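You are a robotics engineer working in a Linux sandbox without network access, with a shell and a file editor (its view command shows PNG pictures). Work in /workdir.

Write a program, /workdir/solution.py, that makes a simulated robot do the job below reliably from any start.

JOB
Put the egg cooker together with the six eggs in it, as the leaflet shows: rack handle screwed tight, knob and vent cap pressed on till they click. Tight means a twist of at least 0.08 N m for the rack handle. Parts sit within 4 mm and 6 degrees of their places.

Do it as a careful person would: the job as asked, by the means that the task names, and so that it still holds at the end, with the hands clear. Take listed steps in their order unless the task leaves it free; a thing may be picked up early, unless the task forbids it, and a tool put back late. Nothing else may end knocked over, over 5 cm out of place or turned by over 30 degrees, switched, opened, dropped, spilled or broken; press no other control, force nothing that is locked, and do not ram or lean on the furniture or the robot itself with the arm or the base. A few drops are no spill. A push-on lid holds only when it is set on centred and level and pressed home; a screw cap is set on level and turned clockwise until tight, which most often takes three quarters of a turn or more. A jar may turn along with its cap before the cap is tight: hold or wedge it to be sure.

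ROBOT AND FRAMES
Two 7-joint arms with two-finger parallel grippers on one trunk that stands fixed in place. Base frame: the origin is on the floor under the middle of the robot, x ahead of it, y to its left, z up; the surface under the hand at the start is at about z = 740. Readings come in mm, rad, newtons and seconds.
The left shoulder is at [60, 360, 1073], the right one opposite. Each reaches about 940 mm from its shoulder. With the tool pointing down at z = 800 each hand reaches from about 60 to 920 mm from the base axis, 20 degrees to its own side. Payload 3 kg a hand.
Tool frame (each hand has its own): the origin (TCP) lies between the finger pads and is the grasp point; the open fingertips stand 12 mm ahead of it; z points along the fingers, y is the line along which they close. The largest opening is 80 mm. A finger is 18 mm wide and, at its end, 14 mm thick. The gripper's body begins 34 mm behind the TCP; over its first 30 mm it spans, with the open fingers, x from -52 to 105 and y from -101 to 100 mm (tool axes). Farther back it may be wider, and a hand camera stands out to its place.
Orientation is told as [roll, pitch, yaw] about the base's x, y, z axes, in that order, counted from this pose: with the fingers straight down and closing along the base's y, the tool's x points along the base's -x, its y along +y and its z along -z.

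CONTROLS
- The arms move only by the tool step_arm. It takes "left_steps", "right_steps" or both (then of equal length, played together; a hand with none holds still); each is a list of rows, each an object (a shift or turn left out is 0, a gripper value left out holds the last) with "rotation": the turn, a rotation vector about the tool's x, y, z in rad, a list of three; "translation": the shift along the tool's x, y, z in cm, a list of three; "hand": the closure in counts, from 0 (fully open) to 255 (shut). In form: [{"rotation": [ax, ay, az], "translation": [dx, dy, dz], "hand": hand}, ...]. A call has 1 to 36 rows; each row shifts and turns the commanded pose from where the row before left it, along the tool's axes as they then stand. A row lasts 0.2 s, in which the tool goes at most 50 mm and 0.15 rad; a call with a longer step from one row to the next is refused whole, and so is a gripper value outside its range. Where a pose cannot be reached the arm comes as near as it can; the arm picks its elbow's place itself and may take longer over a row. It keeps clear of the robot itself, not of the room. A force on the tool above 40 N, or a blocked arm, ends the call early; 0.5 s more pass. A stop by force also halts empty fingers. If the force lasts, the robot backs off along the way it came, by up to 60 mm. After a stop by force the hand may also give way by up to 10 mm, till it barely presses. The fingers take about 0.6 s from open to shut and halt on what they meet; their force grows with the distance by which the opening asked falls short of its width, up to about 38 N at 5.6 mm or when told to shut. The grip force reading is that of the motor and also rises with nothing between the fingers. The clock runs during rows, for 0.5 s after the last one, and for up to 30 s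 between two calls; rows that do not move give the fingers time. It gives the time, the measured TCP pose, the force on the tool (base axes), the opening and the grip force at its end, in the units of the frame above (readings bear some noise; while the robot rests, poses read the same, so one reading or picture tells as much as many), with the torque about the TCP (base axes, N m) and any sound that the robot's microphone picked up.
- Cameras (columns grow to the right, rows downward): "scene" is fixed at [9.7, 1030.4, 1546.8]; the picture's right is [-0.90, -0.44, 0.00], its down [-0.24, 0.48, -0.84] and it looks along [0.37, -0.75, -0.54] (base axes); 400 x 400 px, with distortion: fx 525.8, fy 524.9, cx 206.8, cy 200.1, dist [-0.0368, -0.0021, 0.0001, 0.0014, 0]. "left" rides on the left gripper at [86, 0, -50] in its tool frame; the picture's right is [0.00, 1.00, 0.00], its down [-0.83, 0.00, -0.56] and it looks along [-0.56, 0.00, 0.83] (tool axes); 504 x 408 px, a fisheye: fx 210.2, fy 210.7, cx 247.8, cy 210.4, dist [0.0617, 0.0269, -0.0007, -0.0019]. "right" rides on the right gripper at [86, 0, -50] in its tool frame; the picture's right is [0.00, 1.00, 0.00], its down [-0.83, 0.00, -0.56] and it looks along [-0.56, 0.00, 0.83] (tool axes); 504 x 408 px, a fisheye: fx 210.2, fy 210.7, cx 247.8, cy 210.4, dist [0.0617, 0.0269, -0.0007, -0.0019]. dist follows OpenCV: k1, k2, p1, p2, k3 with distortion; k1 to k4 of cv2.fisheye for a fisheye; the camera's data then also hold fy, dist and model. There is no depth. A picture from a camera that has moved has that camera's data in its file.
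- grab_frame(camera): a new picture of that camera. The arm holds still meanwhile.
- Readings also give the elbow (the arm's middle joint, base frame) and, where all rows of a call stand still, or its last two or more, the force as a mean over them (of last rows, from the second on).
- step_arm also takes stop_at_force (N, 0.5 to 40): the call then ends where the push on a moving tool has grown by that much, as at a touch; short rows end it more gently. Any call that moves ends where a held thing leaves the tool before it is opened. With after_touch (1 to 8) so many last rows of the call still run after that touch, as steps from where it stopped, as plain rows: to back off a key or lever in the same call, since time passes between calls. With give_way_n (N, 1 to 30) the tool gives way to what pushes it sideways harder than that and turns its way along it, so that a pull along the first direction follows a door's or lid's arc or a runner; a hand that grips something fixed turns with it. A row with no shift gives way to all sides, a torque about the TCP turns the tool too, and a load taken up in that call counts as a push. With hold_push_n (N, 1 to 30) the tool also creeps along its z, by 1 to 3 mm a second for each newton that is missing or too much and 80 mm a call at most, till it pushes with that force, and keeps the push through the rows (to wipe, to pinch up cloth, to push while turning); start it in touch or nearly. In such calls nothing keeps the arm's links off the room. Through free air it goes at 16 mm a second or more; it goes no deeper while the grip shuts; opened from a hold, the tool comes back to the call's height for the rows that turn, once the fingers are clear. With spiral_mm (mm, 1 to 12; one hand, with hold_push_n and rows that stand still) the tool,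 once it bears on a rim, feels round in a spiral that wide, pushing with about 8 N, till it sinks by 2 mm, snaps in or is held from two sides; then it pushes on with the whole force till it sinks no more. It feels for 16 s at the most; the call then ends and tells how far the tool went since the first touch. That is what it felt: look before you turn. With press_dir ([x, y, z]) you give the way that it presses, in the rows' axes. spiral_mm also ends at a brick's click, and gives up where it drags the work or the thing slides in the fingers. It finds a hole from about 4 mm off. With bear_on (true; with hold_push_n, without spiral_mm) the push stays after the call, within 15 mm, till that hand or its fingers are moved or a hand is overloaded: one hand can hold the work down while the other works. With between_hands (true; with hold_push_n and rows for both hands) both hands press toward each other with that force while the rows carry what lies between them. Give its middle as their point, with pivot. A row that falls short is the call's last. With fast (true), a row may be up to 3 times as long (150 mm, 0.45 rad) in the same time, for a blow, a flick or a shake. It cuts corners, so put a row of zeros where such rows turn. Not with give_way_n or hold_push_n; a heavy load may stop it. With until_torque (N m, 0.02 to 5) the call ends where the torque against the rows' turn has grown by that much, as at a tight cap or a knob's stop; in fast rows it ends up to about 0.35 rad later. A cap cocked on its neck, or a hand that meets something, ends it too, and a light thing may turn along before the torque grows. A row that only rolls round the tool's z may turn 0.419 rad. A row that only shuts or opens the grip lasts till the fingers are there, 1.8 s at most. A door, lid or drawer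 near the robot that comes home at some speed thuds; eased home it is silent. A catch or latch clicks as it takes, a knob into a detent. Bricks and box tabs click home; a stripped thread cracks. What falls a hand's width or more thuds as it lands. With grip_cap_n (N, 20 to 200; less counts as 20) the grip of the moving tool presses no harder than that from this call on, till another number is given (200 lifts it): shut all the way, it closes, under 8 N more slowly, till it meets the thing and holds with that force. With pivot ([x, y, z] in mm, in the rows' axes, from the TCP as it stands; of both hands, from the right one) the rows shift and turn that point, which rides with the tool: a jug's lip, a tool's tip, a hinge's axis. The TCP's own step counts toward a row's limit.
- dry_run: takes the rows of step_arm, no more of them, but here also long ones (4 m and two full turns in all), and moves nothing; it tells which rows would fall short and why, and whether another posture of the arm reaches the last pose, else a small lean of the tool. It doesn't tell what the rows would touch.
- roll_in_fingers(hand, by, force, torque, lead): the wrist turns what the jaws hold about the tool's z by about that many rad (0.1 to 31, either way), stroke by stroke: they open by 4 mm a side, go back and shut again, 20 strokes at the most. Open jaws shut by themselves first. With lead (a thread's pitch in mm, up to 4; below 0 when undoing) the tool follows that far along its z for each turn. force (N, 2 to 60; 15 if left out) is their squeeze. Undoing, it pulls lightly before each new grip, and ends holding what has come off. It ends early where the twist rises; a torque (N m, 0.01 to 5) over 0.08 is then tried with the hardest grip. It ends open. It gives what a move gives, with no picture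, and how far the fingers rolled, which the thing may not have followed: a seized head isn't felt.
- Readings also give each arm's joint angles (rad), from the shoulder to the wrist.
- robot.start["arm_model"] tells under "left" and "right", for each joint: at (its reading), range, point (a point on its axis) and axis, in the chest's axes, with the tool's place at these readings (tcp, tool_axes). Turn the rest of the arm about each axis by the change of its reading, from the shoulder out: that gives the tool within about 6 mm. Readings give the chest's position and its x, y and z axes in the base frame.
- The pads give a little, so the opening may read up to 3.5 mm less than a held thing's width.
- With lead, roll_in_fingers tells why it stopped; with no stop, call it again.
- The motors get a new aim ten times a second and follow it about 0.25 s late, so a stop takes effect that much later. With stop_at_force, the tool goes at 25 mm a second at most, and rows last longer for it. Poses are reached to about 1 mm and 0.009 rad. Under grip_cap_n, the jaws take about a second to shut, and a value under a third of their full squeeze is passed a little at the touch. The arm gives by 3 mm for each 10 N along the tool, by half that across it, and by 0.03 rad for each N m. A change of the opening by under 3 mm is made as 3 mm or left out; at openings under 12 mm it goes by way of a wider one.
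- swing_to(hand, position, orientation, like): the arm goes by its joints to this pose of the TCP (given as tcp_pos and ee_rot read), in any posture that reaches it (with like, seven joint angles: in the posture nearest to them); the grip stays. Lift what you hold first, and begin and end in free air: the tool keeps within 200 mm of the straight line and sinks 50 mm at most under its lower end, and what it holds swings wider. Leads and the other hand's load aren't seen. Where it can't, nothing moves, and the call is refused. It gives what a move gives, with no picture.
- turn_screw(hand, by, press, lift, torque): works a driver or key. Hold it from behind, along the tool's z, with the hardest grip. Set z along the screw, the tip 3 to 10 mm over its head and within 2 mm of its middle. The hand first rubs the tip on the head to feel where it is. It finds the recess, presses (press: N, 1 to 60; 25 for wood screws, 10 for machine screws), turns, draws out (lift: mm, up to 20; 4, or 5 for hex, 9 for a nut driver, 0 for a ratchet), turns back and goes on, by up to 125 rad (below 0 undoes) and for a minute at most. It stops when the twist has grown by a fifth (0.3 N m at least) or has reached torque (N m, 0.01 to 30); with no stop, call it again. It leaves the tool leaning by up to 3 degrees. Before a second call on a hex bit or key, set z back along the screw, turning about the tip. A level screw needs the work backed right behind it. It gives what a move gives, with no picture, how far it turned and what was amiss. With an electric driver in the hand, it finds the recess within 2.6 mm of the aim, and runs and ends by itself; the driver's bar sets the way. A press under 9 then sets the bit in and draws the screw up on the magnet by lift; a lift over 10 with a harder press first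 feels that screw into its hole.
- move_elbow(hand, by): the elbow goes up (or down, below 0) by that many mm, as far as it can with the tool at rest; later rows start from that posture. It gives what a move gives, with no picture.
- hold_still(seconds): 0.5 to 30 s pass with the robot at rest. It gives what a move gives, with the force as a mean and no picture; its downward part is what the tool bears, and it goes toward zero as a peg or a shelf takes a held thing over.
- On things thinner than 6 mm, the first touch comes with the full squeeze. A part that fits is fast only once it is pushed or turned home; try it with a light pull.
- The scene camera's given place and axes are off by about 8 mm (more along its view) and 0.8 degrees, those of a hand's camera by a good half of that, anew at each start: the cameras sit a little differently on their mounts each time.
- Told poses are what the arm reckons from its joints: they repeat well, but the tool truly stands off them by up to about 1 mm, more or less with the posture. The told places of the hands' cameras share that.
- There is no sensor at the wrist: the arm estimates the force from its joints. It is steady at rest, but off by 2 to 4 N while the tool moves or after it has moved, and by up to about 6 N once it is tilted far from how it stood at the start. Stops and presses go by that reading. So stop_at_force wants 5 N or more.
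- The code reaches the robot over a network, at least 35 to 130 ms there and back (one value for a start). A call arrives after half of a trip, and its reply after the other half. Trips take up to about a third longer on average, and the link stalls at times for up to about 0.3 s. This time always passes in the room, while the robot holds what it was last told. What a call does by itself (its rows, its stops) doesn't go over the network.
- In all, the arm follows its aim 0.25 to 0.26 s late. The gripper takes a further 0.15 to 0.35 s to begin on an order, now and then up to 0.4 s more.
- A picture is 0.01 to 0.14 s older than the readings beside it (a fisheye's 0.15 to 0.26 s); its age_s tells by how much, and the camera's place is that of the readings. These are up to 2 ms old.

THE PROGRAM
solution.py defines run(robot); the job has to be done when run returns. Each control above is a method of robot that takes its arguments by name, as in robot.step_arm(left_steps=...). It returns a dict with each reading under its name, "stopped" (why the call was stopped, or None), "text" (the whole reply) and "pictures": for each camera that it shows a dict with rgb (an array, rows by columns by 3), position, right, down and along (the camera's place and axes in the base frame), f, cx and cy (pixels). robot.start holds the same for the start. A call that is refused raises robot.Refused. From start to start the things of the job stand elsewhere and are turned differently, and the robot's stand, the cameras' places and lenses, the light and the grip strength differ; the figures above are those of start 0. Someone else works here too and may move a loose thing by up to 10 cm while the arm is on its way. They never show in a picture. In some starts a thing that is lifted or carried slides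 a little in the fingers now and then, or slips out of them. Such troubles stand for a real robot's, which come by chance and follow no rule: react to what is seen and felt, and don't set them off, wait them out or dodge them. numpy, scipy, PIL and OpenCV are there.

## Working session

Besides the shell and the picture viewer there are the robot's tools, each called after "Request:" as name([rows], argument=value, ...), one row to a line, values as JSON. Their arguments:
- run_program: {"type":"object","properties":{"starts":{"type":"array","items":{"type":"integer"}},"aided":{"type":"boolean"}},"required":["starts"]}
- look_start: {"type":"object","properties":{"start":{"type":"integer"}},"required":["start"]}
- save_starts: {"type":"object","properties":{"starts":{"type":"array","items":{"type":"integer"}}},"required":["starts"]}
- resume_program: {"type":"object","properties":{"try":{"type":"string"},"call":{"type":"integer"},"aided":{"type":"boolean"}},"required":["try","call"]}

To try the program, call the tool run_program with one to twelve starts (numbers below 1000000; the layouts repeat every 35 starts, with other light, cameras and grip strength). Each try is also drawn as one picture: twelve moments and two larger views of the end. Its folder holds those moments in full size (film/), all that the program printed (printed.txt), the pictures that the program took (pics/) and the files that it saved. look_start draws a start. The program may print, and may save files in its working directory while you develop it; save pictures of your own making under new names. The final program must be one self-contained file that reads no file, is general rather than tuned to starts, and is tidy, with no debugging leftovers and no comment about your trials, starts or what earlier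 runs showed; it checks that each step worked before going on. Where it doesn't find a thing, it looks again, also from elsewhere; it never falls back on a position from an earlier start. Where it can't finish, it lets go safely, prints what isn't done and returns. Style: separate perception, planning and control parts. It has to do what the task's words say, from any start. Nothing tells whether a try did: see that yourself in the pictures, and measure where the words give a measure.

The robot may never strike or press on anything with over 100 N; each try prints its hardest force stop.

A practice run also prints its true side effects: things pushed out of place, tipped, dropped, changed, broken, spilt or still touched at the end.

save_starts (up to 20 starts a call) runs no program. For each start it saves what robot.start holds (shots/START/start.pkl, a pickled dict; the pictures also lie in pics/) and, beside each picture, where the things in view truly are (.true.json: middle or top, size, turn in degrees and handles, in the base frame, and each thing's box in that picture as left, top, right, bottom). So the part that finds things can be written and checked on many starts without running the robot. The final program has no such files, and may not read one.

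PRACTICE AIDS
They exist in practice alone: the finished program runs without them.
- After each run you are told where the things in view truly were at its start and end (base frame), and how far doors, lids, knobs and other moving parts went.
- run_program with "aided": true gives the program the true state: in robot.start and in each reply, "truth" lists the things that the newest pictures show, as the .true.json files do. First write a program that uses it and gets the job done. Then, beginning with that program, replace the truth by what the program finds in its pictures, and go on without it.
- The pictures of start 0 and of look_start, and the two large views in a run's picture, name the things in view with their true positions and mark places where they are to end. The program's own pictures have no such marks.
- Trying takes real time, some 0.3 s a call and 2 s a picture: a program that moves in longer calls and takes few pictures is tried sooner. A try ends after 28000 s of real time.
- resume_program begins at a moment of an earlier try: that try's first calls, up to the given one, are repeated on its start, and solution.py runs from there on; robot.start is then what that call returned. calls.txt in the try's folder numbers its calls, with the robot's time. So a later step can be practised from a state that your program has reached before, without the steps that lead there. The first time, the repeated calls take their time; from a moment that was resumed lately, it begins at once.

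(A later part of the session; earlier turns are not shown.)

```bash
cd /workdir; cat src/d_see.py src/d_see2.py src/d_see3.py src/d_see4.py
```

```text
# =============================================================================
# Perception
# =============================================================================

class Mount:
    """How a hand's camera truly sits, as a correction in the hand's axes."""

    def __init__(self):
        self.error = np.zeros(6)
        self.table_tint = np.zeros(3, np.float32)  # the table top's colour, as this camera renders it


class View:
    """One picture of a hand's fisheye camera, with the hand's pose and opening."""

    def __init__(self, picture, hand, opening, mount):
        self.hand, self.opening, self.mount = hand, opening, mount
        self.image = cv2.GaussianBlur(picture["rgb"].astype(np.float32), (0, 0), 0.7)
        u, _, vt = np.linalg.svd(np.array([picture["right"], picture["down"], picture["along"]], float).T)
        self.told = Pose(picture["position"], u @ vt)
        self.focal = np.array([picture["f"], picture.get("fy", picture["f"])])
        self.centre = np.array([picture["cx"], picture["cy"]])
        self.lens = np.array(picture["dist"], float)
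        self.error = np.zeros(6)  # what this posture adds to the mount's error
        self.clear = self._clear_pixels()

    @property
    def camera(self):
        shift, tilt = self.mount.error.reshape(2, 3) @ self.hand.R.T + self.error.reshape(2, 3)
        return Pose(self.told.p + shift, turn(tilt) @ self.told.R)

    def faces(self, part):
        """Whether some of the part may be in the field of view, and near enough to be measured."""
        offset = self.told.to_local(part.middle)
        return np.linalg.norm(offset) < 480 + part.shape.reach and offset[2] > -0.3 * part.shape.reach

    def project(self, points):
        q = self.camera.to_local(points)
        r = np.hypot(q[..., 0], q[..., 1]) + 1e-9
        angle = np.minimum(np.arctan2(r, q[..., 2]), 1.5)
        a2, k = angle * angle, self.lens
        bent = angle * (1 + a2 * (k[0] + a2 * (k[1] + a2 * (k[2] + a2 * k[3]))))
        return q[..., :2] * (bent / r)[..., None] * self.focal + self.centre

    def _clear_pixels(self):
        """Pixels inside the lens's circle that the hand itself doesn't cover."""
        rows, columns = np.indices(self.image.shape[:2])
        clear = (np.hypot(columns - self.centre[0], rows - self.centre[1]) < 1.18 * self.focal[0]).astype(np.uint8)
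        for solid in finger_solids(self.opening) + [PALM]:
            pixels = self.project(self.hand.to_world(solid.surface(8.0)))
            if solid is PALM:
                clear[int(pixels[:, 1].min()):] = 0
            else:
                cv2.fillConvexPoly(clear, cv2.convexHull(np.round(pixels).astype(np.int32)), 0)
        return cv2.erode(clear, np.ones((7, 7), np.uint8), borderValue=0).astype(np.float32)

    def sample(self, pixels, image=None):
        image = self.image if image is None else image
        flat = np.asarray(pixels, np.float32).reshape(-1, 2)
        padded = np.zeros((-(-max(len(flat), 1) // 1024) * 1024, 2), np.float32)
        padded[:len(flat)] = flat
        values = cv2.remap(image, padded.reshape(-1, 1024, 2), None, cv2.INTER_LINEAR)
        return values.reshape(len(padded), -1)[:len(flat)].reshape(np.shape(pixels)[:-1] + image.shape[2:])

    def tints(self, points):
        """Logarithms of red over green, blue over green and brightness, against the table top's."""
        logs = np.log(self.sample(self.project(points)) + 12)
        return logs @ np.array([[1, 0, 1 / 3], [-1, -1, 1 / 3], [0, 1, 1 / 3]], np.float32) - self.mount.table_tint

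    def sees(self, points, parts=()):
        """Which points are in the picture and hidden neither by the hand nor by the parts."""
        seen = self.sample(self.project(points), self.clear) > 0.99
        eye = self.camera.p
        for part in parts:
            rays = unit(eye - points)
            along = np.einsum("ij,ij->i", part.middle - points, rays)
            miss = np.linalg.norm(points + np.maximum(along, 0)[:, None] * rays - part.middle, axis=1)
            index = np.flatnonzero(seen & (miss < part.shape.reach))
            gone = np.maximum(2.0, along[index] - part.shape.reach)
            end = np.minimum(along[index] + part.shape.reach, np.linalg.norm(eye - points[index], axis=1))
            while len(index):
                gap = part.shape.distance(part.pose.to_local(points[index] + gone[:, None] * rays[index]))
                seen[index[gap < -0.6]] = False
                gone = gone + np.maximum(gap, 2.0)
                going = (gap >= -0.6) & (gone < end)
                index, gone, end = index[going], gone[going], end[going]
        return seen


class EdgeMatch:
    """A part's edges in one view, each paired with the picture's nearest fitting edge."""

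    def __init__(self, view, part, others, span):
        self.view, self.part = view, part
        pose = part.pose
        local, tangents, normals, cues = part.shape.edges(pose.to_local(view.camera.p))
        self.index = np.flatnonzero(view.sees(pose.to_world(local), [part, *others])) if len(local) else []
        self.local, self.count = local[self.index], len(self.index)
        if not self.count:
            return
        points = pose.to_world(self.local)
        pixels = view.project(points)
        slopes = np.stack([view.project(points + 0.1 * e) - pixels for e in np.eye(3)], -1) / 0.1
        along = np.einsum("nij,nj->ni", slopes, tangents[self.index] @ pose.R.T)
        outward = np.einsum("nij,nj->ni", slopes, normals[self.index] @ pose.R.T)
        self.across = unit(along)[:, ::-1] * (1, -1)
        self.across *= np.where(np.sum(self.across * outward, 1) < 0, -1, 1)[:, None]
        self.slope = np.einsum("ni,nij->nj", self.across, slopes)
        self.pixels, self.slopes, self.cues = pixels, slopes, cues[self.index]
        offset, self.strength = self._search(pixels, unit(along), self.cues, span)
        self.found = pixels + offset[:, None] * self.across
        # Points closer together than the picture can resolve count for less.
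        self.share = np.clip(np.linalg.norm(along, axis=1) * 3.5 / 4, 0.15, 1)

    def _search(self, pixels, along, cues, span):
        offsets = np.arange(-math.ceil(2 * span) - 3, math.ceil(2 * span) + 4) / 2
        line = pixels[:, None] + offsets[:, None] * self.across[:, None]
        colours = sum(self.view.sample(line + k * along[:, None]) for k in (-1.0, 0.0, 1.0)) / 3
        inner, outer = colours[:, :-4], colours[:, 4:]
        step = np.linalg.norm(inner - outer, axis=2)
        ratio = np.log((inner + 12) / (outer + 12))
        cued = np.where(cues.any(1)[:, None], np.einsum("nsc,nc->ns", ratio, cues), np.linalg.norm(ratio, axis=2))
        peak = (step[:, 1:-1] >= step[:, :-2]) & (step[:, 1:-1] >= step[:, 2:])
        strength = np.where(peak, np.clip(cued[:, 1:-1], 0, None), 0)
        best = np.argmax(np.sqrt(strength) * np.exp(-0.5 * (offsets[3:-3] / span) ** 2), axis=1)
        rows = np.arange(len(best))
        before, at, after = (step[rows, best + k] for k in range(3))
        fine = np.clip(0.25 * (before - after) / np.minimum(before - 2 * at + after, -1e-6), -0.25, 0.25)
        strength = strength[rows, best]
        strength[self.view.sample(line[rows, best + 3], self.view.clear) < 0.99] = 0
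        return offsets[3:-3][best] + fine, strength

    def votes(self, shifts):
        """How much edge the picture shows along the part's edges, for each of several shifts of the part."""
        pixels = self.pixels + np.einsum("nij,sj->sni", self.slopes, shifts)
        inner, outer = (self.view.sample(pixels + k * self.across) for k in (-1, 1))
        ratio = np.log((inner + 12) / (outer + 12))
        cued = np.where(self.cues.any(1), np.sum(ratio * self.cues, 2), np.linalg.norm(ratio, axis=2)).clip(0)
        return cued / (cued + 0.1) * (self.view.sample(pixels, self.view.clear) > 0.99) @ self.share

    def misses(self):
        """How far each found edge lies from the part's edge, in pixels."""
        return np.sum((self.found - self.view.project(self.part.pose.to_world(self.local))) * self.across, 1)

    def weights(self, tolerance):
        trust = np.clip((self.strength - 0.03) / 0.12, 0, 1)
        return self.share * trust / (1 + (self.misses() / tolerance) ** 2) ** 2

    def motion_slopes(self, pivot):
        """Change of the edges' pixel places with a shift of the part and a turn about pivot."""
        return np.hstack([self.slope, np.cross(self.part.pose.to_world(self.local) - pivot, self.slope)])


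def fit(views, parts, doubts, others=(), spans=(5, 3, 2), calibrate=False):
    """Shifts and turns the parts till their edges lie on the pictures' edges.

    A doubt is a 6 x 6 matrix whose columns are the shifts and turns that a part may plausibly be off by.
    With calibrate, the cameras' mounts are corrected as well.
    """
    mounts = list({id(view.mount): view.mount for view in views}.values()) if calibrate else []
    size = 6 * (len(parts) + len(mounts) + calibrate * len(views))
    taken = np.zeros(size)
    for span in spans:
        matches = [(i, j, EdgeMatch(view, part, [o for o in (*parts, *others) if o is not part], span))
                   for i, view in enumerate(views) for j, part in enumerate(parts) if view.faces(part)]
        for tolerance in (span, span / 2):
            normal, pull = np.eye(size), -taken
            for i, j, match in matches:
                if match.count < 4:
                    continue
                blocks, slopes = [j], [match.motion_slopes(parts[j].middle) @ doubts[j]]
                if calibrate:
                    view = views[i]
                    moved = -match.motion_slopes(view.camera.p)
                    blocks += [len(parts) + mounts.index(view.mount), len(parts) + len(mounts) + i]
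                    slopes += [moved @ doubt(*MOUNT_DOUBT, axes=view.hand.R), moved @ doubt(*POSTURE_DOUBT)]
                index = (6 * np.array(blocks)[:, None] + np.arange(6)).ravel()
                slopes, weights = np.hstack(slopes), match.weights(tolerance) / 0.7 ** 2
                normal[np.ix_(index, index)] += slopes.T @ (slopes * weights[:, None])
                pull[index] += slopes.T @ (weights * match.misses())
            step = np.linalg.solve(normal, pull)
            taken += step
            steps = iter(step.reshape(-1, 6))
            for part, matrix in zip(parts, doubts):
                change = matrix @ next(steps)
                part.pose = part.pose.turned(turn(change[3:]), part.middle).shifted(change[:3])
            for mount in mounts:
                mount.error += doubt(*MOUNT_DOUBT) @ next(steps)
            for view, change in zip(views, steps):
                view.error += doubt(*POSTURE_DOUBT) @ change
    return normal


def doubt(shift, angle, axes=np.eye(3)):
    """How far a pose may be off along and about the given axes."""
    matrix = np.zeros((6, 6))
    matrix[:3, :3], matrix[3:, 3:] = axes * shift, axes * angle
    return matrix


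MOUNT_DOUBT, POSTURE_DOUBT = (5.0, 0.007), (0.5, 0.0015)


def learn_table_tint(views):
    """Takes the commonest yellowish colour of the work area as the table top's."""
    grid = np.mgrid[400:800:8, -450:350:8, TABLE:TABLE + 1].reshape(3, -1).T
    tints = np.concatenate([view.tints(grid[view.sees(grid)]) for view in views])
    mode = np.median(tints[tints[:, 1] < np.median(tints[:, 1])], axis=0)
    for _ in range(10):
        mode = np.average(tints, 0, np.exp(-0.5 * np.sum(((tints - mode) / (0.04, 0.07, 0.3)) ** 2, 1)))
    views[0].mount.table_tint += mode


def likeness(tints, shape):
    """How well colours suit a shape, from 0 to 1."""
    spread = np.array([0.08, 0.1, 0.35]) + 0.3 * np.abs(shape.tint)
    return np.exp(-0.5 * np.sum(((tints - shape.tint) / spread) ** 2, -1))


def colour_of(views, part, others):
    """The part's usual tint in the pictures, taken well inside its outline."""
    skin = part.pose.to_world(part.shape.skin[::1 + len(part.shape.skin) // 300])
    inside = skin + 3 * unit(part.middle - skin)
    tints = np.concatenate([view.tints(inside[view.sees(skin, [part, *others])]) for view in views])
    return np.median(tints, axis=0) if len(tints) else part.shape.tint


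def support(views, part, others):
    """How well the pictures bear out, all round it, that the part is at its pose: from 0 to 1."""
    views = [view for view in views if view.faces(part)]
    matched, expected = np.zeros(6), np.zeros(6)
    for match in (EdgeMatch(view, part, others, 2) for view in views):
        if match.count:
            sector = (np.arctan2(match.slope[:, 1], match.slope[:, 0]) * 3 / math.pi % 6).astype(int) % 6
            matched += np.bincount(sector, match.weights(1.5), 6)
            expected += np.bincount(sector, match.share, 6)
    if expected.sum() < 4:
        return 0.0
    edges = np.average(np.sqrt(matched / (expected + 1e-6)), weights=np.minimum(expected, 2)) ** 2
    colour = likeness(colour_of(views, part, others), part.shape) ** 0.5
    return edges * colour * (roundness(views, part, others) if part.shape is EGG else 1)


def roundness(views, egg, others):
    """Whether the egg's place is shaded like a ball lit from above, from 0 to 1."""
    points = egg.pose.to_world(EGG.skin)
    normals = unit((EGG.skin - EGG.middle) * (1, 1, 0.57)) @ egg.pose.R.T
    scores = []
    for view in views:
        seen = view.sees(points, others) & (np.sum(normals * unit(view.camera.p - points), 1) > 0.35)
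        if seen.sum() > 30:
            terms = np.column_stack([normals[seen], np.ones(seen.sum())])
            brightness = view.tints(points[seen])[:, 2]
            light = np.linalg.lstsq(terms, brightness, rcond=None)[0]
            scores.append(np.clip(light[2] / (0.15 + 3 * np.std(brightness - terms @ light)), 0, 1))
    return np.median(scores) if scores else 0.5


def snap(views, part, others, reach, axes=np.eye(3)[:2]):
    """Shifts the part, by up to reach along two axes, to where its edges fit the pictures best."""
    steps = np.mgrid[-12:13, -12:13].reshape(2, -1).T / 12
    steps = steps[np.linalg.norm(steps, axis=1) <= 1]
    matches = [EdgeMatch(view, part, others, 1) for view in views if view.faces(part)]
    votes = sum(match.votes(reach * steps @ axes) for match in matches if match.count)
    votes = votes * (1 - 0.1 * np.sum(steps ** 2, 1)) - 1e-6 * np.sum(steps ** 2, 1)
    part.pose = part.pose.shifted(reach * steps[np.argmax(votes)] @ axes)


class TopView:
    """Pictures laid over each other as if seen from straight above, for finding parts on the table."""

    def __init__(self, views, low, high, cell, blur=1.0):
        self.views, self.cell, self.blur = views, cell, blur
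        self.xy = np.dstack(np.mgrid[low[0]:high[0]:cell, low[1]:high[1]:cell])
        self._levels, self._edge_maps = {}, {}

    def level(self, z):
        """Each view's weight and tints for the cells of a level plane."""
        if z not in self._levels:
            points = np.dstack([self.xy, np.full(self.xy.shape[:2], TABLE + z)])
            weights, tints = [], []
            for view in self.views:
                clear = cv2.erode(view.sample(view.project(points), view.clear), np.ones((5, 5)))
                weights.append((clear > 0.99) * unit(view.camera.p - points)[..., 2].astype(np.float32) ** 8)
                tints.append(view.tints(points))
            self._levels[z] = np.array(weights) / (np.sum(weights, 0) + 0.01), np.array(tints)
        return self._levels[z]

    def edge_maps(self, z, cue):
        """Two maps of the edges at a height: their direction, or its double if the cue has no sign."""
        if (z, *cue) not in self._edge_maps:
            total = 0
            to_logs = np.array([[2, -1, -1], [-1, -1, 2], [3, 3, 3]], np.float32) / 3
            for weight, tints in zip(*self.level(z)):
                logs = cv2.GaussianBlur(tints @ to_logs, (0, 0), self.blur)
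                dx, dy = np.gradient(logs @ cue.astype(np.float32) if cue.any() else logs, axis=(0, 1))
                if cue.any():
                    maps = -np.array([dx, dy]) / (np.hypot(dx, dy) + 0.04 / self.blur)
                else:
                    xx, xy, yy = (np.sum(a * b, -1) for a, b in ((dx, dx), (dx, dy), (dy, dy)))
                    maps = np.array([xx - yy, 2 * xy]) / (xx + yy + (0.04 / self.blur) ** 2)
                total = total + weight * maps
            self._edge_maps[(z, *cue)] = total
        return self._edge_maps[(z, *cue)]

    def _gather(self, image, offsets, factors):
        """For each cell, the sum of the image's values at the offsets from it, times the factors."""
        cells = np.round(offsets[:, :2] / self.cell).astype(int)
        size = np.abs(cells).max()
        kernel = np.zeros((2 * size + 1,) * 2, np.float32)
        np.add.at(kernel, tuple((cells + size).T), factors)
        return cv2.filter2D(image, -1, kernel, borderType=cv2.BORDER_CONSTANT)

    def places(self, shape, tilt, count, others=()):
        """The likeliest poses for a shape that rests at that tilt, clear of the others."""
        rest = shape.resting(tilt)
        points, _, normals, cues = shape.edges(rest.to_local(UP * 3000))
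        points, normals = rest.to_world(points), normals @ rest.R.T
        skin = rest.to_world(shape.skin)

        def in_sight(places):
            above = places[:, None] + UP * np.arange(3.0, 2 * shape.reach, 3)[:, None]
            return shape.distance(rest.to_local(above)).min(1) > -0.6

        kept = in_sight(points)
        points, normals, cues = points[kept], unit(normals[kept] * (1, 1, 0)), cues[kept]
        if shape is EGG:  # its top is brighter than its flank, which shows even where its outline doesn't
            points = np.concatenate([points, points * (0.7, 0.7, 1) + 17 * UP])
            normals, cues = np.tile(normals, (2, 1)), np.concatenate([cues, cues + BRIGHT])
        skin = skin[skin[:, 2] < points[:, 2].max() + 20]
        skin = skin[::1 + len(skin) // 400]
        skin = skin[in_sight(skin)]
        step = 10
        groups = np.column_stack([np.round(points[:, 2] / step) * step, cues])
        weights, tints = self.level(round(np.median(skin[:, 2]) / step) * step)
        colour = np.sum(weights * likeness(tints, shape), 0).astype(np.float32)
        sweep = shape.symmetry or (2 * math.pi if math.sin(tilt) > 0.1 else 0)
        yaws = np.linspace(0, sweep, 1 + round(sweep * shape.reach / (2.5 * self.cell * self.blur)), endpoint=False)
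        scores = []
        for yaw in yaws:
            R = about_z(yaw)
            angles = np.arctan2(normals[:, 1], normals[:, 0]) + yaw
            edges = 0
            for group in np.unique(groups, axis=0):
                mine = (groups == group).all(1)
                angle = angles[mine] * (1 if group[1:].any() else 2)
                for image, factors in zip(self.edge_maps(group[0], group[1:]), (np.cos(angle), np.sin(angle))):
                    edges = edges + self._gather(image, points[mine] @ R.T, factors / len(points))
            scores.append(np.maximum(edges, 0) * self._gather(colour, skin @ R.T, 1 / len(skin)))
        score, yaw = np.max(scores, 0), yaws[np.argmax(scores, 0)]
        middles = np.dstack([self.xy, np.full(score.shape, TABLE + rest.to_world(shape.middle)[2])])
        peaks = (score == ndimage.maximum_filter(score, round(24 / self.cell))) & (score > 0.01)
        for other in others:
            peaks[peaks] = other.distance(middles[peaks]) > 4
        order = np.argsort(-score[peaks])[:count]
        return [Pose.flat(*xy, TABLE, angle) @ rest for xy, angle in zip(self.xy[peaks][order], yaw[peaks][order])]


def on_table(shape, slack):
    """The doubt of a part that rests on the table; an egg may stand a little higher, in its tray."""
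    return doubt([slack, slack, 2.5 if shape is EGG else 0], [0, 0, slack / shape.reach])


def search(top, shape, others, count=1):
    """The best supported finds of a shape among the others, as (support, part), the best first."""
    finds = []
    for tilt in shape.tilts:
        for pose in top.places(shape, tilt, count + 3, others):
            part = Part(shape, pose)
            views = sorted((view for view in top.views if view.sees(part.middle[None])[0]),
                           key=lambda view: -unit(view.camera.p - part.middle)[2])[:5]
            snap(views, part, others, 4 * top.cell)
            fit(views, [part], [on_table(shape, 2 * top.cell)], others, (3, 2, 2))
            finds.append((support(views, part, others), part))
    best = []
    for score, part in sorted(finds, key=lambda find: -find[0]):
        if all(other.distance(part.middle[None])[0] > 4 for other in [*others, *(p for _, p in best)]):
            best.append((score, part))
    return best


def map_table(views, parts, cells):
    """Which cells of the table's plane belong to the table, and which of them hold some other, low thing."""
    points = np.column_stack([cells.reshape(-1, 2), np.full(cells.size // 2, TABLE + 8)])
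    bare, cluttered = np.zeros(len(points)), np.zeros(len(points))
    for view in views:
        weight = unit(view.camera.p - points)[:, 2] ** 8
        near = np.flatnonzero(weight > 0.02)
        near = near[view.sees(points[near], parts)]
        tints = view.tints(points[near])
        wooden = np.sum((tints[:, :2] / (0.11, 0.17)) ** 2, 1) < 1
        lit = tints[:, 2] > -1.1
        bare[near] += weight[near] * (wooden & lit)
        cluttered[near] += weight[near] * (~wooden & lit)
    bare, cluttered = (a.reshape(cells.shape[:2]) for a in (bare > cluttered, cluttered > 2 * bare))
    labels, _ = ndimage.label(ndimage.binary_opening(bare, np.ones((3, 3))))
    largest = np.argwhere(labels == 1 + np.argmax(np.bincount(labels.ravel())[1:]))
    table = cv2.fillConvexPoly(np.zeros(bare.shape, np.uint8), cv2.convexHull(largest[:, ::-1].astype(np.int32)), 1) > 0
    return table, table & ndimage.binary_opening(cluttered, np.ones((4, 4)))


COUNTS = {RACK: 1, BASE: 1, TIER: 1, LID: 1, CUP: 4, BEAKER: 1, HANDLE: 1, KNOB: 1, CAP: 1, EGG: 6}
WORK_AREA = (200, -560), (1000, 540)
SURE = 0.4  # support from which a find is believed


class Scene:
    """What is known to be on the table."""

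    def __init__(self):
        self.parts = []
        self.table = self.clutter = None

    def of(self, shape):
        return [part for part in self.parts if part.shape is shape]

    def others(self, *parts):
        return [other for other in self.parts if other not in parts]

    def missing(self):
        return [shape for shape, count in COUNTS.items() if len(self.of(shape)) < count]

    def calibrate(self, views):
        """Learns the cameras' colours and mounts from the large parts, wherever they stand."""
        for mount in {id(view.mount): view.mount for view in views}.values():
            learn_table_tint([view for view in views if view.mount is mount])
        top, parts = TopView(views, *WORK_AREA, 5), []
        for shape in (RACK, BASE, TIER, LID, CUP):
            parts += [Part(shape, pose) for pose in top.places(shape, 0, COUNTS[shape], parts)]
        fit(views, parts, [on_table(part.shape, 8) for part in parts], spans=(10, 8, 6, 4, 3, 2), calibrate=True)
        self.parts = [part for part in parts if support(views, part, parts) > 0.3]

    def complete(self, views):
        """Adds the parts that are still missing; returns places that deserve a closer look."""
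        top, hints = TopView(views, *WORK_AREA, 2.5), []
        for shape in self.missing():
            wanted = COUNTS[shape] - len(self.of(shape))
            for score, part in search(top, shape, self.parts, wanted)[:wanted]:
                log('find', shape.name, round(score, 2), part.middle.round(), round(part.pose.tilt, 2))  #DEV
                if score > SURE:
                    self.parts.append(part)
                else:
                    hints.append(part.middle)
        return hints

    def add_leaflet(self, views):
        """The leaflet stands behind the parts, and is in the way of the hands there."""
        top = TopView(views, (self.of(BASE)[0].pose.p[0] + 150, -560), (1250, 540), 5)
        finds = search(top, LEAFLET, self.parts)
        log('leaflet', [(round(s, 2), p.middle.round()) for s, p in finds[:2]])  #DEV
        self.parts += [part for _, part in finds[:1]]

    def locate(self, views, part, doubts, reach=10, axes=np.eye(3)[:2]):
        """Corrects a part's pose from close pictures; tells whether they show it there."""
        before, others = part.pose, self.others(part)
        if reach:
            snap(views, part, others, reach, axes)
        fit(views, [part], [doubts], others, (4, 3, 2))
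        score = support(views, part, others)
        log('  locate', part.shape.name, round(score, 2), (part.pose.p - before.p).round(1), np.degrees(turn_vector(part.pose.R @ before.R.T)).round(1))  #DEV
        if score < 0.3:
            part.pose = before
        return score >= 0.3
```

```bash
cd /workdir; cat src/e_kin.py src/f_plan.py src/g_ctl.py
```

```text
# =============================================================================
# Planning
# =============================================================================

FINGERS_DOWN = np.diag([-1.0, 1.0, -1.0])


def hand_turn(yaw, pitch=0.0):
    """Tool axes for fingers that point down, lean by pitch about their closing line, and are turned by yaw."""
    return about_z(yaw) @ turn([0, pitch, 0]) @ FINGERS_DOWN


class Kinematics:
    """One arm's joints, from the model that the robot tells."""

    def __init__(self, side, start):
        model = start["arm_model"][side]
        chest = Pose(start["chest position"], np.array(start["chest axes"]).T)
        self.sign = 1 if side == "left" else -1
        self.zero = np.array(model["at"])
        self.low, self.high = np.array(model["range"]).T
        self.points = chest.to_world(model["point"])
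        self.axes = unit(np.array(model["axis"]) @ chest.R.T)
        self.tool = chest @ Pose(model["tcp"], np.array(model["tool_axes"]).T)
        self.shoulder = self.points[0]

    def forward(self, joints):
        """The tool's pose and each joint's point and axis."""
        chain, points, axes = Pose(), [], []
        for point, axis, angle in zip(self.points, self.axes, joints - self.zero):
            points.append(chain.to_world(point))
            axes.append(chain.R @ axis)
            rotation = turn(axis * angle)
            chain = chain @ Pose(point - rotation @ point, rotation)
        return chain @ self.tool, np.array(points), np.array(axes)

    def bearing(self, point):
        return math.atan2(point[1] - self.shoulder[1], point[0] - self.shoulder[0])

    def split(self, pose):
        """The tool's lean as a rotation vector, and its yaw as the wrist has to count it."""
        lean = swing_between(-UP, pose.axis)
        yaw = Pose(R=lean.T @ pose.R @ FINGERS_DOWN).yaw
        middle = self.bearing(pose.p) - self.sign * math.pi / 4
        return turn_vector(lean), middle + wrap(yaw - middle)

    def between(self, start, end, shares, arc=False):
        """Poses on the way from start to end, straight or in an arc round the shoulder, as the wrist can turn."""
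        (lean0, yaw0), (lean1, yaw1) = self.split(start), self.split(end)
        places = [start.p + s * (end.p - start.p) for s in shares]
        if arc:
            sweep = self.bearing(end.p) - self.bearing(start.p)
            first, last = start.p - self.shoulder, about_z(-sweep) @ (end.p - self.shoulder)
            places = [self.shoulder + about_z(s * sweep) @ (first + s * (last - first)) for s in shares]
        return [Pose(place, turn(lean0 + s * (lean1 - lean0)) @ hand_turn(yaw0 + s * (yaw1 - yaw0)))
                for place, s in zip(places, shares)]

    def angle_between(self, start, end):
        (lean0, yaw0), (lean1, yaw1) = self.split(start), self.split(end)
        return math.hypot(np.linalg.norm(lean1 - lean0), yaw1 - yaw0)

    def reach(self, pose):
        """Joint angles for a pose that the arm can come to from fingers down by leaning the hand, or None."""
        lean, yaw = self.split(pose)
        count = 1 + int(np.linalg.norm(lean) / 0.45) if np.linalg.norm(lean) > 0.9 else 1
        joints = None
        for step in self.between(Pose(pose.p, hand_turn(yaw)), pose, np.arange(1, count + 1) / count):
            before, joints = joints, self.solve(step, joints)
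            if joints is None or before is not None and np.abs(joints - before).max() > 0.8:
                return None
        return joints

    def solve(self, pose, seed=None):
        """Joint angles with the elbow up that reach the pose well inside their ranges, or None."""
        if np.linalg.norm(pose.p - 207 * pose.axis - self.shoulder) > 800:
            return None
        if seed is None:
            bearing = self.bearing(pose.p - 207 * pose.axis)
            seed = [-self.sign * bearing, 0.3, 0, 2.0, 0, 0.85, self.sign * (self.split(pose)[1] - bearing)]
        joints = np.array(seed, float)
        for _ in range(30):
            tool, points, axes = self.forward(joints)
            error = np.concatenate([(pose.p - tool.p) / 300, cv2.Rodrigues(pose.R @ tool.R.T)[0].ravel(),
                                    [-0.3 * joints[2]]])
            if np.linalg.norm(error[:6]) < 2e-3 and abs(joints[2]) < 0.05:
                inside = np.minimum(joints - self.low, self.high - joints)
                return joints if inside.min() > 0.1 and inside[6] > 0.25 and joints[3] > 0.68 else None
            slopes = np.vstack([np.cross(axes, tool.p - points).T / 300, axes.T, 0.3 * np.eye(7)[2]])
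            step = np.linalg.solve(slopes.T @ slopes + 1e-3 * np.eye(7), slopes.T @ error)
            joints += step * min(1, 0.5 / np.abs(step).max())
        return None

    def balls(self, joints):
        """Centres and radii of balls that enclose the wrist and the forearm."""
        tool, points, axes = self.forward(joints)
        elbow, wrist = points[3], points[4]
        centres = [tool.p - 150 * tool.axis, tool.p - 207 * tool.axis, tool.p - 250 * tool.axis,
                   wrist - 45 * axes[5], wrist + 45 * axes[5]]
        centres += [wrist + s * (elbow - wrist) for s in (0.2, 0.4, 0.6, 0.8, 1.0)]
        return np.array(centres), np.array([58, 58, 55, 68, 68, 85, 80, 80, 80, 85])


class Terrain:
    """A map of how high things stand on the table: what is over the map can be reached from above."""

    CELL, CORNER, SIZE = 1.5, np.array([60.0, -750.0]), (800, 1000)
    MARGINS = (0, 1.5, 3, 4.5, 6, 9, 12, 18)

    def __init__(self, parts, clutter=None, widest=18):
        heights = np.full(self.SIZE, -1e3, np.float32)
        if clutter is not None:
            heights[clutter] = TABLE + CLUTTER_HEIGHT
        for part in parts:
            skin = part.pose.to_world(part.shape.fine_skin)
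            np.maximum.at(heights.ravel(), self.cell_of(skin), skin[:, 2].astype(np.float32))
        self.grown = {}
        for margin in (m for m in self.MARGINS if m <= widest):
            disc = cv2.getStructuringElement(cv2.MORPH_ELLIPSE, (2 * round(margin / self.CELL) + 1,) * 2)
            self.grown[margin] = np.maximum(cv2.dilate(heights, disc) + margin / 2, TABLE + 2).ravel()

    @classmethod
    def cell_of(cls, points):
        rows, columns = (np.clip(((points[..., k] - cls.CORNER[k]) / cls.CELL + 0.5).astype(int), 0, cls.SIZE[k] - 1)
                         for k in (0, 1))
        return rows * cls.SIZE[1] + columns

    def clearance(self, points):
        """For each set of points, the widest margin that it keeps from everything; -1 if it touches."""
        cells, result = self.cell_of(points), np.full(len(points), -1.0)
        left = np.arange(len(points))
        for margin, heights in self.grown.items():
            left = left[(points[left, :, 2] >= heights[cells[left]]).all(1)]
            result[left] = margin
        return result

    def lack(self, points, margin=18):
        """By how much the points have to be raised to keep the margin."""
        return (self.grown[margin][self.cell_of(points)] - points[..., 2]).max()


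CLUTTER_HEIGHT = 20.0
BODY_SKIN = np.concatenate([solid.surface(8.0) for solid in HAND_BODY])
WRIST_SKIN = Lathe([(150, -270), (150, -200), (60, -160), (60, -106)]).surface(25.0)
BALL_SKIN = unit(Lathe([(4, -9), (8, -6), (10, 0)]).surface(2.5) - 0.5 * UP)


def hand_skin(opening):
    return np.concatenate([BODY_SKIN, *(solid.surface(4.0) for solid in finger_solids(opening))])


class Grip:
    """How a shape is taken: across its axis, at one of the heights, where it is that wide."""

    def __init__(self, heights, depths, width, force=200):
        self.heights, self.width, self.force = heights, width, force
        self.depths = depths  # how far ahead of the tool's centre the pads may meet it
        self.wide, self.loose = width + 11, width + 6  # openings for taking it and for letting it go


GRIPS = {
    KNOB: Grip((9, 12), (3, 6, 8), 27.7),
    BEAKER: Grip((56, 60), (0, 5), 33, force=20),
    RACK: Grip((31,), (3, 6), 15.6),
    HANDLE: Grip((37,), (0, 3, 6, 8), 27.4),
    EGG: Grip((27,), (0, 3, 6), 42.6, force=20),
    TIER: Grip((106,), (0, 4), 15.6),
    CUP: Grip((25, 28), (4, 7, 9), 56, force=20),
    LID: Grip((61,), (2, 5), 23.6),
    CAP: Grip((7, 9.5), (5, 8), 23.4),
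}


class Stop:
    """A pose of the hand at a part, and what speaks for it."""

    def __init__(self, hand, part_pose, clearance):
        self.hand, self.part_pose, self.clearance = hand, part_pose, clearance
        lean = math.acos(np.clip(-hand.axis[2], -1, 1))
        self.merit = 10 * (1 - math.exp(-clearance / 4)) - 3 * lean - 6 * abs(hand.R[2, 1])


class Planner:
    """Chooses the arm and the hand's poses for taking a part and for setting it down."""

    def __init__(self, part, others, clutter):
        self.part, self.grip = part, GRIPS[part.shape]
        self.terrain = Terrain(others, clutter)
        self._own = {}

    def stops(self, hands, poses, opening, most_lean):
        """Those of the hand's poses, each at the part in the pose beside it, that touch nothing."""
        usable = [(hand, pose) for hand, pose in zip(hands, poses)
                  if -hand.axis[2] > math.cos(most_lean) and abs(hand.R[2, 1]) < 0.45]
        if not usable:
            return []
        skin = hand_skin(opening)
        points = np.array([hand.to_world(skin) for hand, _ in usable], np.float32)
        return [Stop(hand, pose, clearance)
                for (hand, pose), clearance, cloud in zip(usable, self.terrain.clearance(points), points)
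                if clearance > 0 and self._alone(pose).lack(cloud, 1.5) <= 0]

    def _alone(self, pose):
        """The terrain of the part by itself, at the pose."""
        turns = np.eye(3) if self.part.shape.symmetry else UP
        key = tuple(np.round([*pose.p, *np.ravel(pose.R @ turns) * 50]))
        if key not in self._own:
            self._own[key] = Terrain([Part(self.part.shape, pose)], widest=1.5)
        return self._own[key]

    def alike(self, goals):
        """The goals, with all turns about the part's axis that leave it looking the same."""
        turns = np.arange(0, 2 * math.pi - 1e-6, self.part.shape.symmetry or math.pi / 18)
        return [goal @ Pose(R=about_z(angle)) for goal in goals for angle in turns]

    def best(self, kinematics, stops, near=None):
        """The best of the stops that the arm reaches without touching anything, and its merit."""
        def merit(stop):
            yaw = kinematics.split(stop.hand)[1]
            usual = kinematics.bearing(stop.hand.p) if near is None else kinematics.split(near)[1]
            reach = np.linalg.norm((stop.hand.p - kinematics.shoulder)[:2])
            return stop.merit - 0.4 * abs(yaw - usual) - (max(0, abs(reach - 530) - 100) / 120) ** 2

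        for value, stop in sorted(((merit(stop), stop) for stop in stops), key=lambda pair: -pair[0]):
            joints = kinematics.reach(stop.hand)
            if joints is not None and kinematics.solve(stop.hand.raised(70), joints) is not None:
                centres, radii = kinematics.balls(joints)
                if self.terrain.lack(centres[:, None] + radii[:, None, None] * BALL_SKIN, 6) <= 0:
                    return value, stop
        return -math.inf, None

    def places(self, grasp, goals):
        """Stops that set the part down at a goal; grasp is the hand's pose in the part's frame."""
        poses = self.alike(goals)
        return self.stops([pose @ grasp for pose in poses], poses, self.grip.loose, math.radians(95))

    def transfer(self, arms, goals):
        """The best way to take the part to one of the goals: (merit, arm, pick, place), or None.

        arms maps each arm to a bonus for using it.
        """
        shape, pose = self.part.shape, self.part.pose
        yaws = np.radians(np.arange(0, 360, 10))
        families = [yaws] if not shape.symmetry else yaws[::3, None]
        leans = np.radians(np.arange(-150, 151, 10) if not shape.symmetry else (-20, -10, 0, 10, 20))
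        options = []
        for lean, height, depth, family in itertools.product(leans, self.grip.heights, self.grip.depths, families):
            grasps = [Pose(UP * height, hand_turn(yaw, lean)) @ Pose(-UP * depth) for yaw in family]
            picks = self.stops([pose @ grasp for grasp in grasps], [pose] * len(grasps),
                               self.grip.wide, math.radians(55))
            places = picks and self.places(grasps[0], goals)
            if places:
                firm = -0.15 * (depth + height - self.grip.heights[0])
                options.append((firm + max(s.merit for s in picks) + max(s.merit for s in places), firm, picks, places))
        best = (-math.inf,)
        for bound, firm, picks, places in sorted(options, key=lambda option: -option[0]):
            for arm, bonus in arms.items():
                if bound + bonus > best[0]:
                    first, pick = self.best(arm.kinematics, picks)
                    second, place = self.best(arm.kinematics, places, pick.hand) if pick else (first, None)
                    if firm + bonus + first + second > best[0]:
                        best = (firm + bonus + first + second, arm, pick, place)
        return best if len(best) > 1 else None


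def route(kinematics, start, end, skin, terrain):
    """Poses that lead up from start, over everything on the way, and down to end; skin rides with the tool."""
    count = 2 + int(np.linalg.norm(end.p - start.p) / 20 + kinematics.angle_between(start, end) / 0.15)
    shares = np.linspace(0, 1, count)
    level = 12 + max(pose.p[2] + terrain.lack(pose.to_world(skin))
                     for pose in kinematics.between(start, end, shares, arc=True))
    return start.raised(max(0, level - start.p[2])), end.raised(max(0, level - end.p[2]))


# =============================================================================
# Control
# =============================================================================

class Trouble(Exception):
    """A step went otherwise than planned; the job looks again and tries anew."""


class Arm:
    """Moves one arm and keeps its newest readings."""

    FULL_OPENING = 80.2

    def __init__(self, robot, side):
        self.robot, self.side = robot, side
        self.kinematics = Kinematics(side, robot.start)
        self.mount = Mount()
        self.reply = robot.start
        self.rest = Pose([400, 520 * self.kinematics.sign, TABLE + 340], FINGERS_DOWN)

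    def _reading(self, name):
        return self.reply[f"{self.side}_{name}"]

    @property
    def pose(self):
        return Pose(self._reading("tcp_pos"),
                    Rotation.from_euler("xyz", self._reading("ee_rot")).as_matrix() @ FINGERS_DOWN)

    @property
    def opening(self):
        return self._reading("width")

    @property
    def joints(self):
        return np.array(self._reading("joint angles"))

    def call(self, control, **arguments):
        self.reply = getattr(self.robot, control)(**arguments)
        return self.reply

    def play(self, rows, **options):
        """Runs rows of step_arm; tells why they were stopped, or None."""
        for first in range(0, len(rows), 36):
            stopped = self.call("step_arm", **{f"{self.side}_steps": rows[first:first + 36]}, **options)["stopped"]
            if stopped:
                return stopped
        return None

    def rows(self, start, end, stride, arc=False):
        """Rows that lead from one pose to another, with at most stride mm in each."""
        length = np.linalg.norm(end.p - start.p) * (1.2 if arc else 1)
        count = math.ceil(max(length / stride, self.kinematics.angle_between(start, end) / 0.135, 1))
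        poses = [start] + self.kinematics.between(start, end, np.arange(1, count + 1) / count, arc)
        steps = [a.inverse() @ b for a, b in zip(poses, poses[1:])]
        return [{"translation": (step.p / 10).tolist(), "rotation": turn_vector(step.R).tolist()} for step in steps]

    def miss(self, pose):
        return np.linalg.norm(self.pose.p - pose.p)

    def counts(self, opening):
        return int(np.clip(round(255 * (1 - opening / self.FULL_OPENING)), 0, 255))

    def move(self, pose, stride=20, **options):
        """Goes straight to the pose and comes to rest; tells why it was stopped, or None."""
        return self.play(self.rows(self.pose, pose, stride) + [{}], **options)

    def hop(self, up, over, end, stride, opening=None):
        """Goes up, across and down; the fingers go to the opening on the way across."""
        rise = self.rows(self.pose, up, 25) + [{}] if self.miss(up) > 1 else []
        across = self.rows(up, over, stride, arc=True)
        if opening is not None:
            across[0]["hand"] = self.counts(opening)
        fall = [{}] + self.rows(over, end, 25) if over.p[2] - end.p[2] > 1 else []
        stopped = self.play(rise + across + fall + [{}])
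        if not stopped and 2 < self.miss(end) < 15:
            stopped = self.move(end)
        if stopped or self.miss(end) > 5:
            raise Trouble(stopped or f"the {self.side} arm fell short")

    def settle(self, pose):
        """Corrects what the last move has left of the way to the pose."""
        for _ in range(3):
            if self.miss(pose) < 0.7 or self.move(pose):
                return

    def feel_to(self, pose, stride, force):
        """Goes to the pose unless something is in the way; tells whether it got there."""
        for _ in range(3):
            before = self.pose
            if not self.move(pose, stride, stop_at_force=force):
                return True
            if self.miss(before) < 2:
                break
        return False

    def press(self, force, spiral=None):
        """Pushes straight down, feeling round for a hole first if a spiral is given; tells what was heard."""
        options = {"spiral_mm": spiral} if spiral else {}
        self.play([{}] * 6, hold_push_n=force, press_dir=(self.pose.R.T @ -UP).tolist(), **options)
        return str(self.reply.get("heard") or "")

    def set_opening(self, opening, **options):
        self.play([{"hand": self.counts(opening)}], **options)

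    def look(self):
        picture = self.robot.grab_frame(camera=self.side)["pictures"][self.side]
        return View(picture, self.pose, self.opening, self.mount)
```

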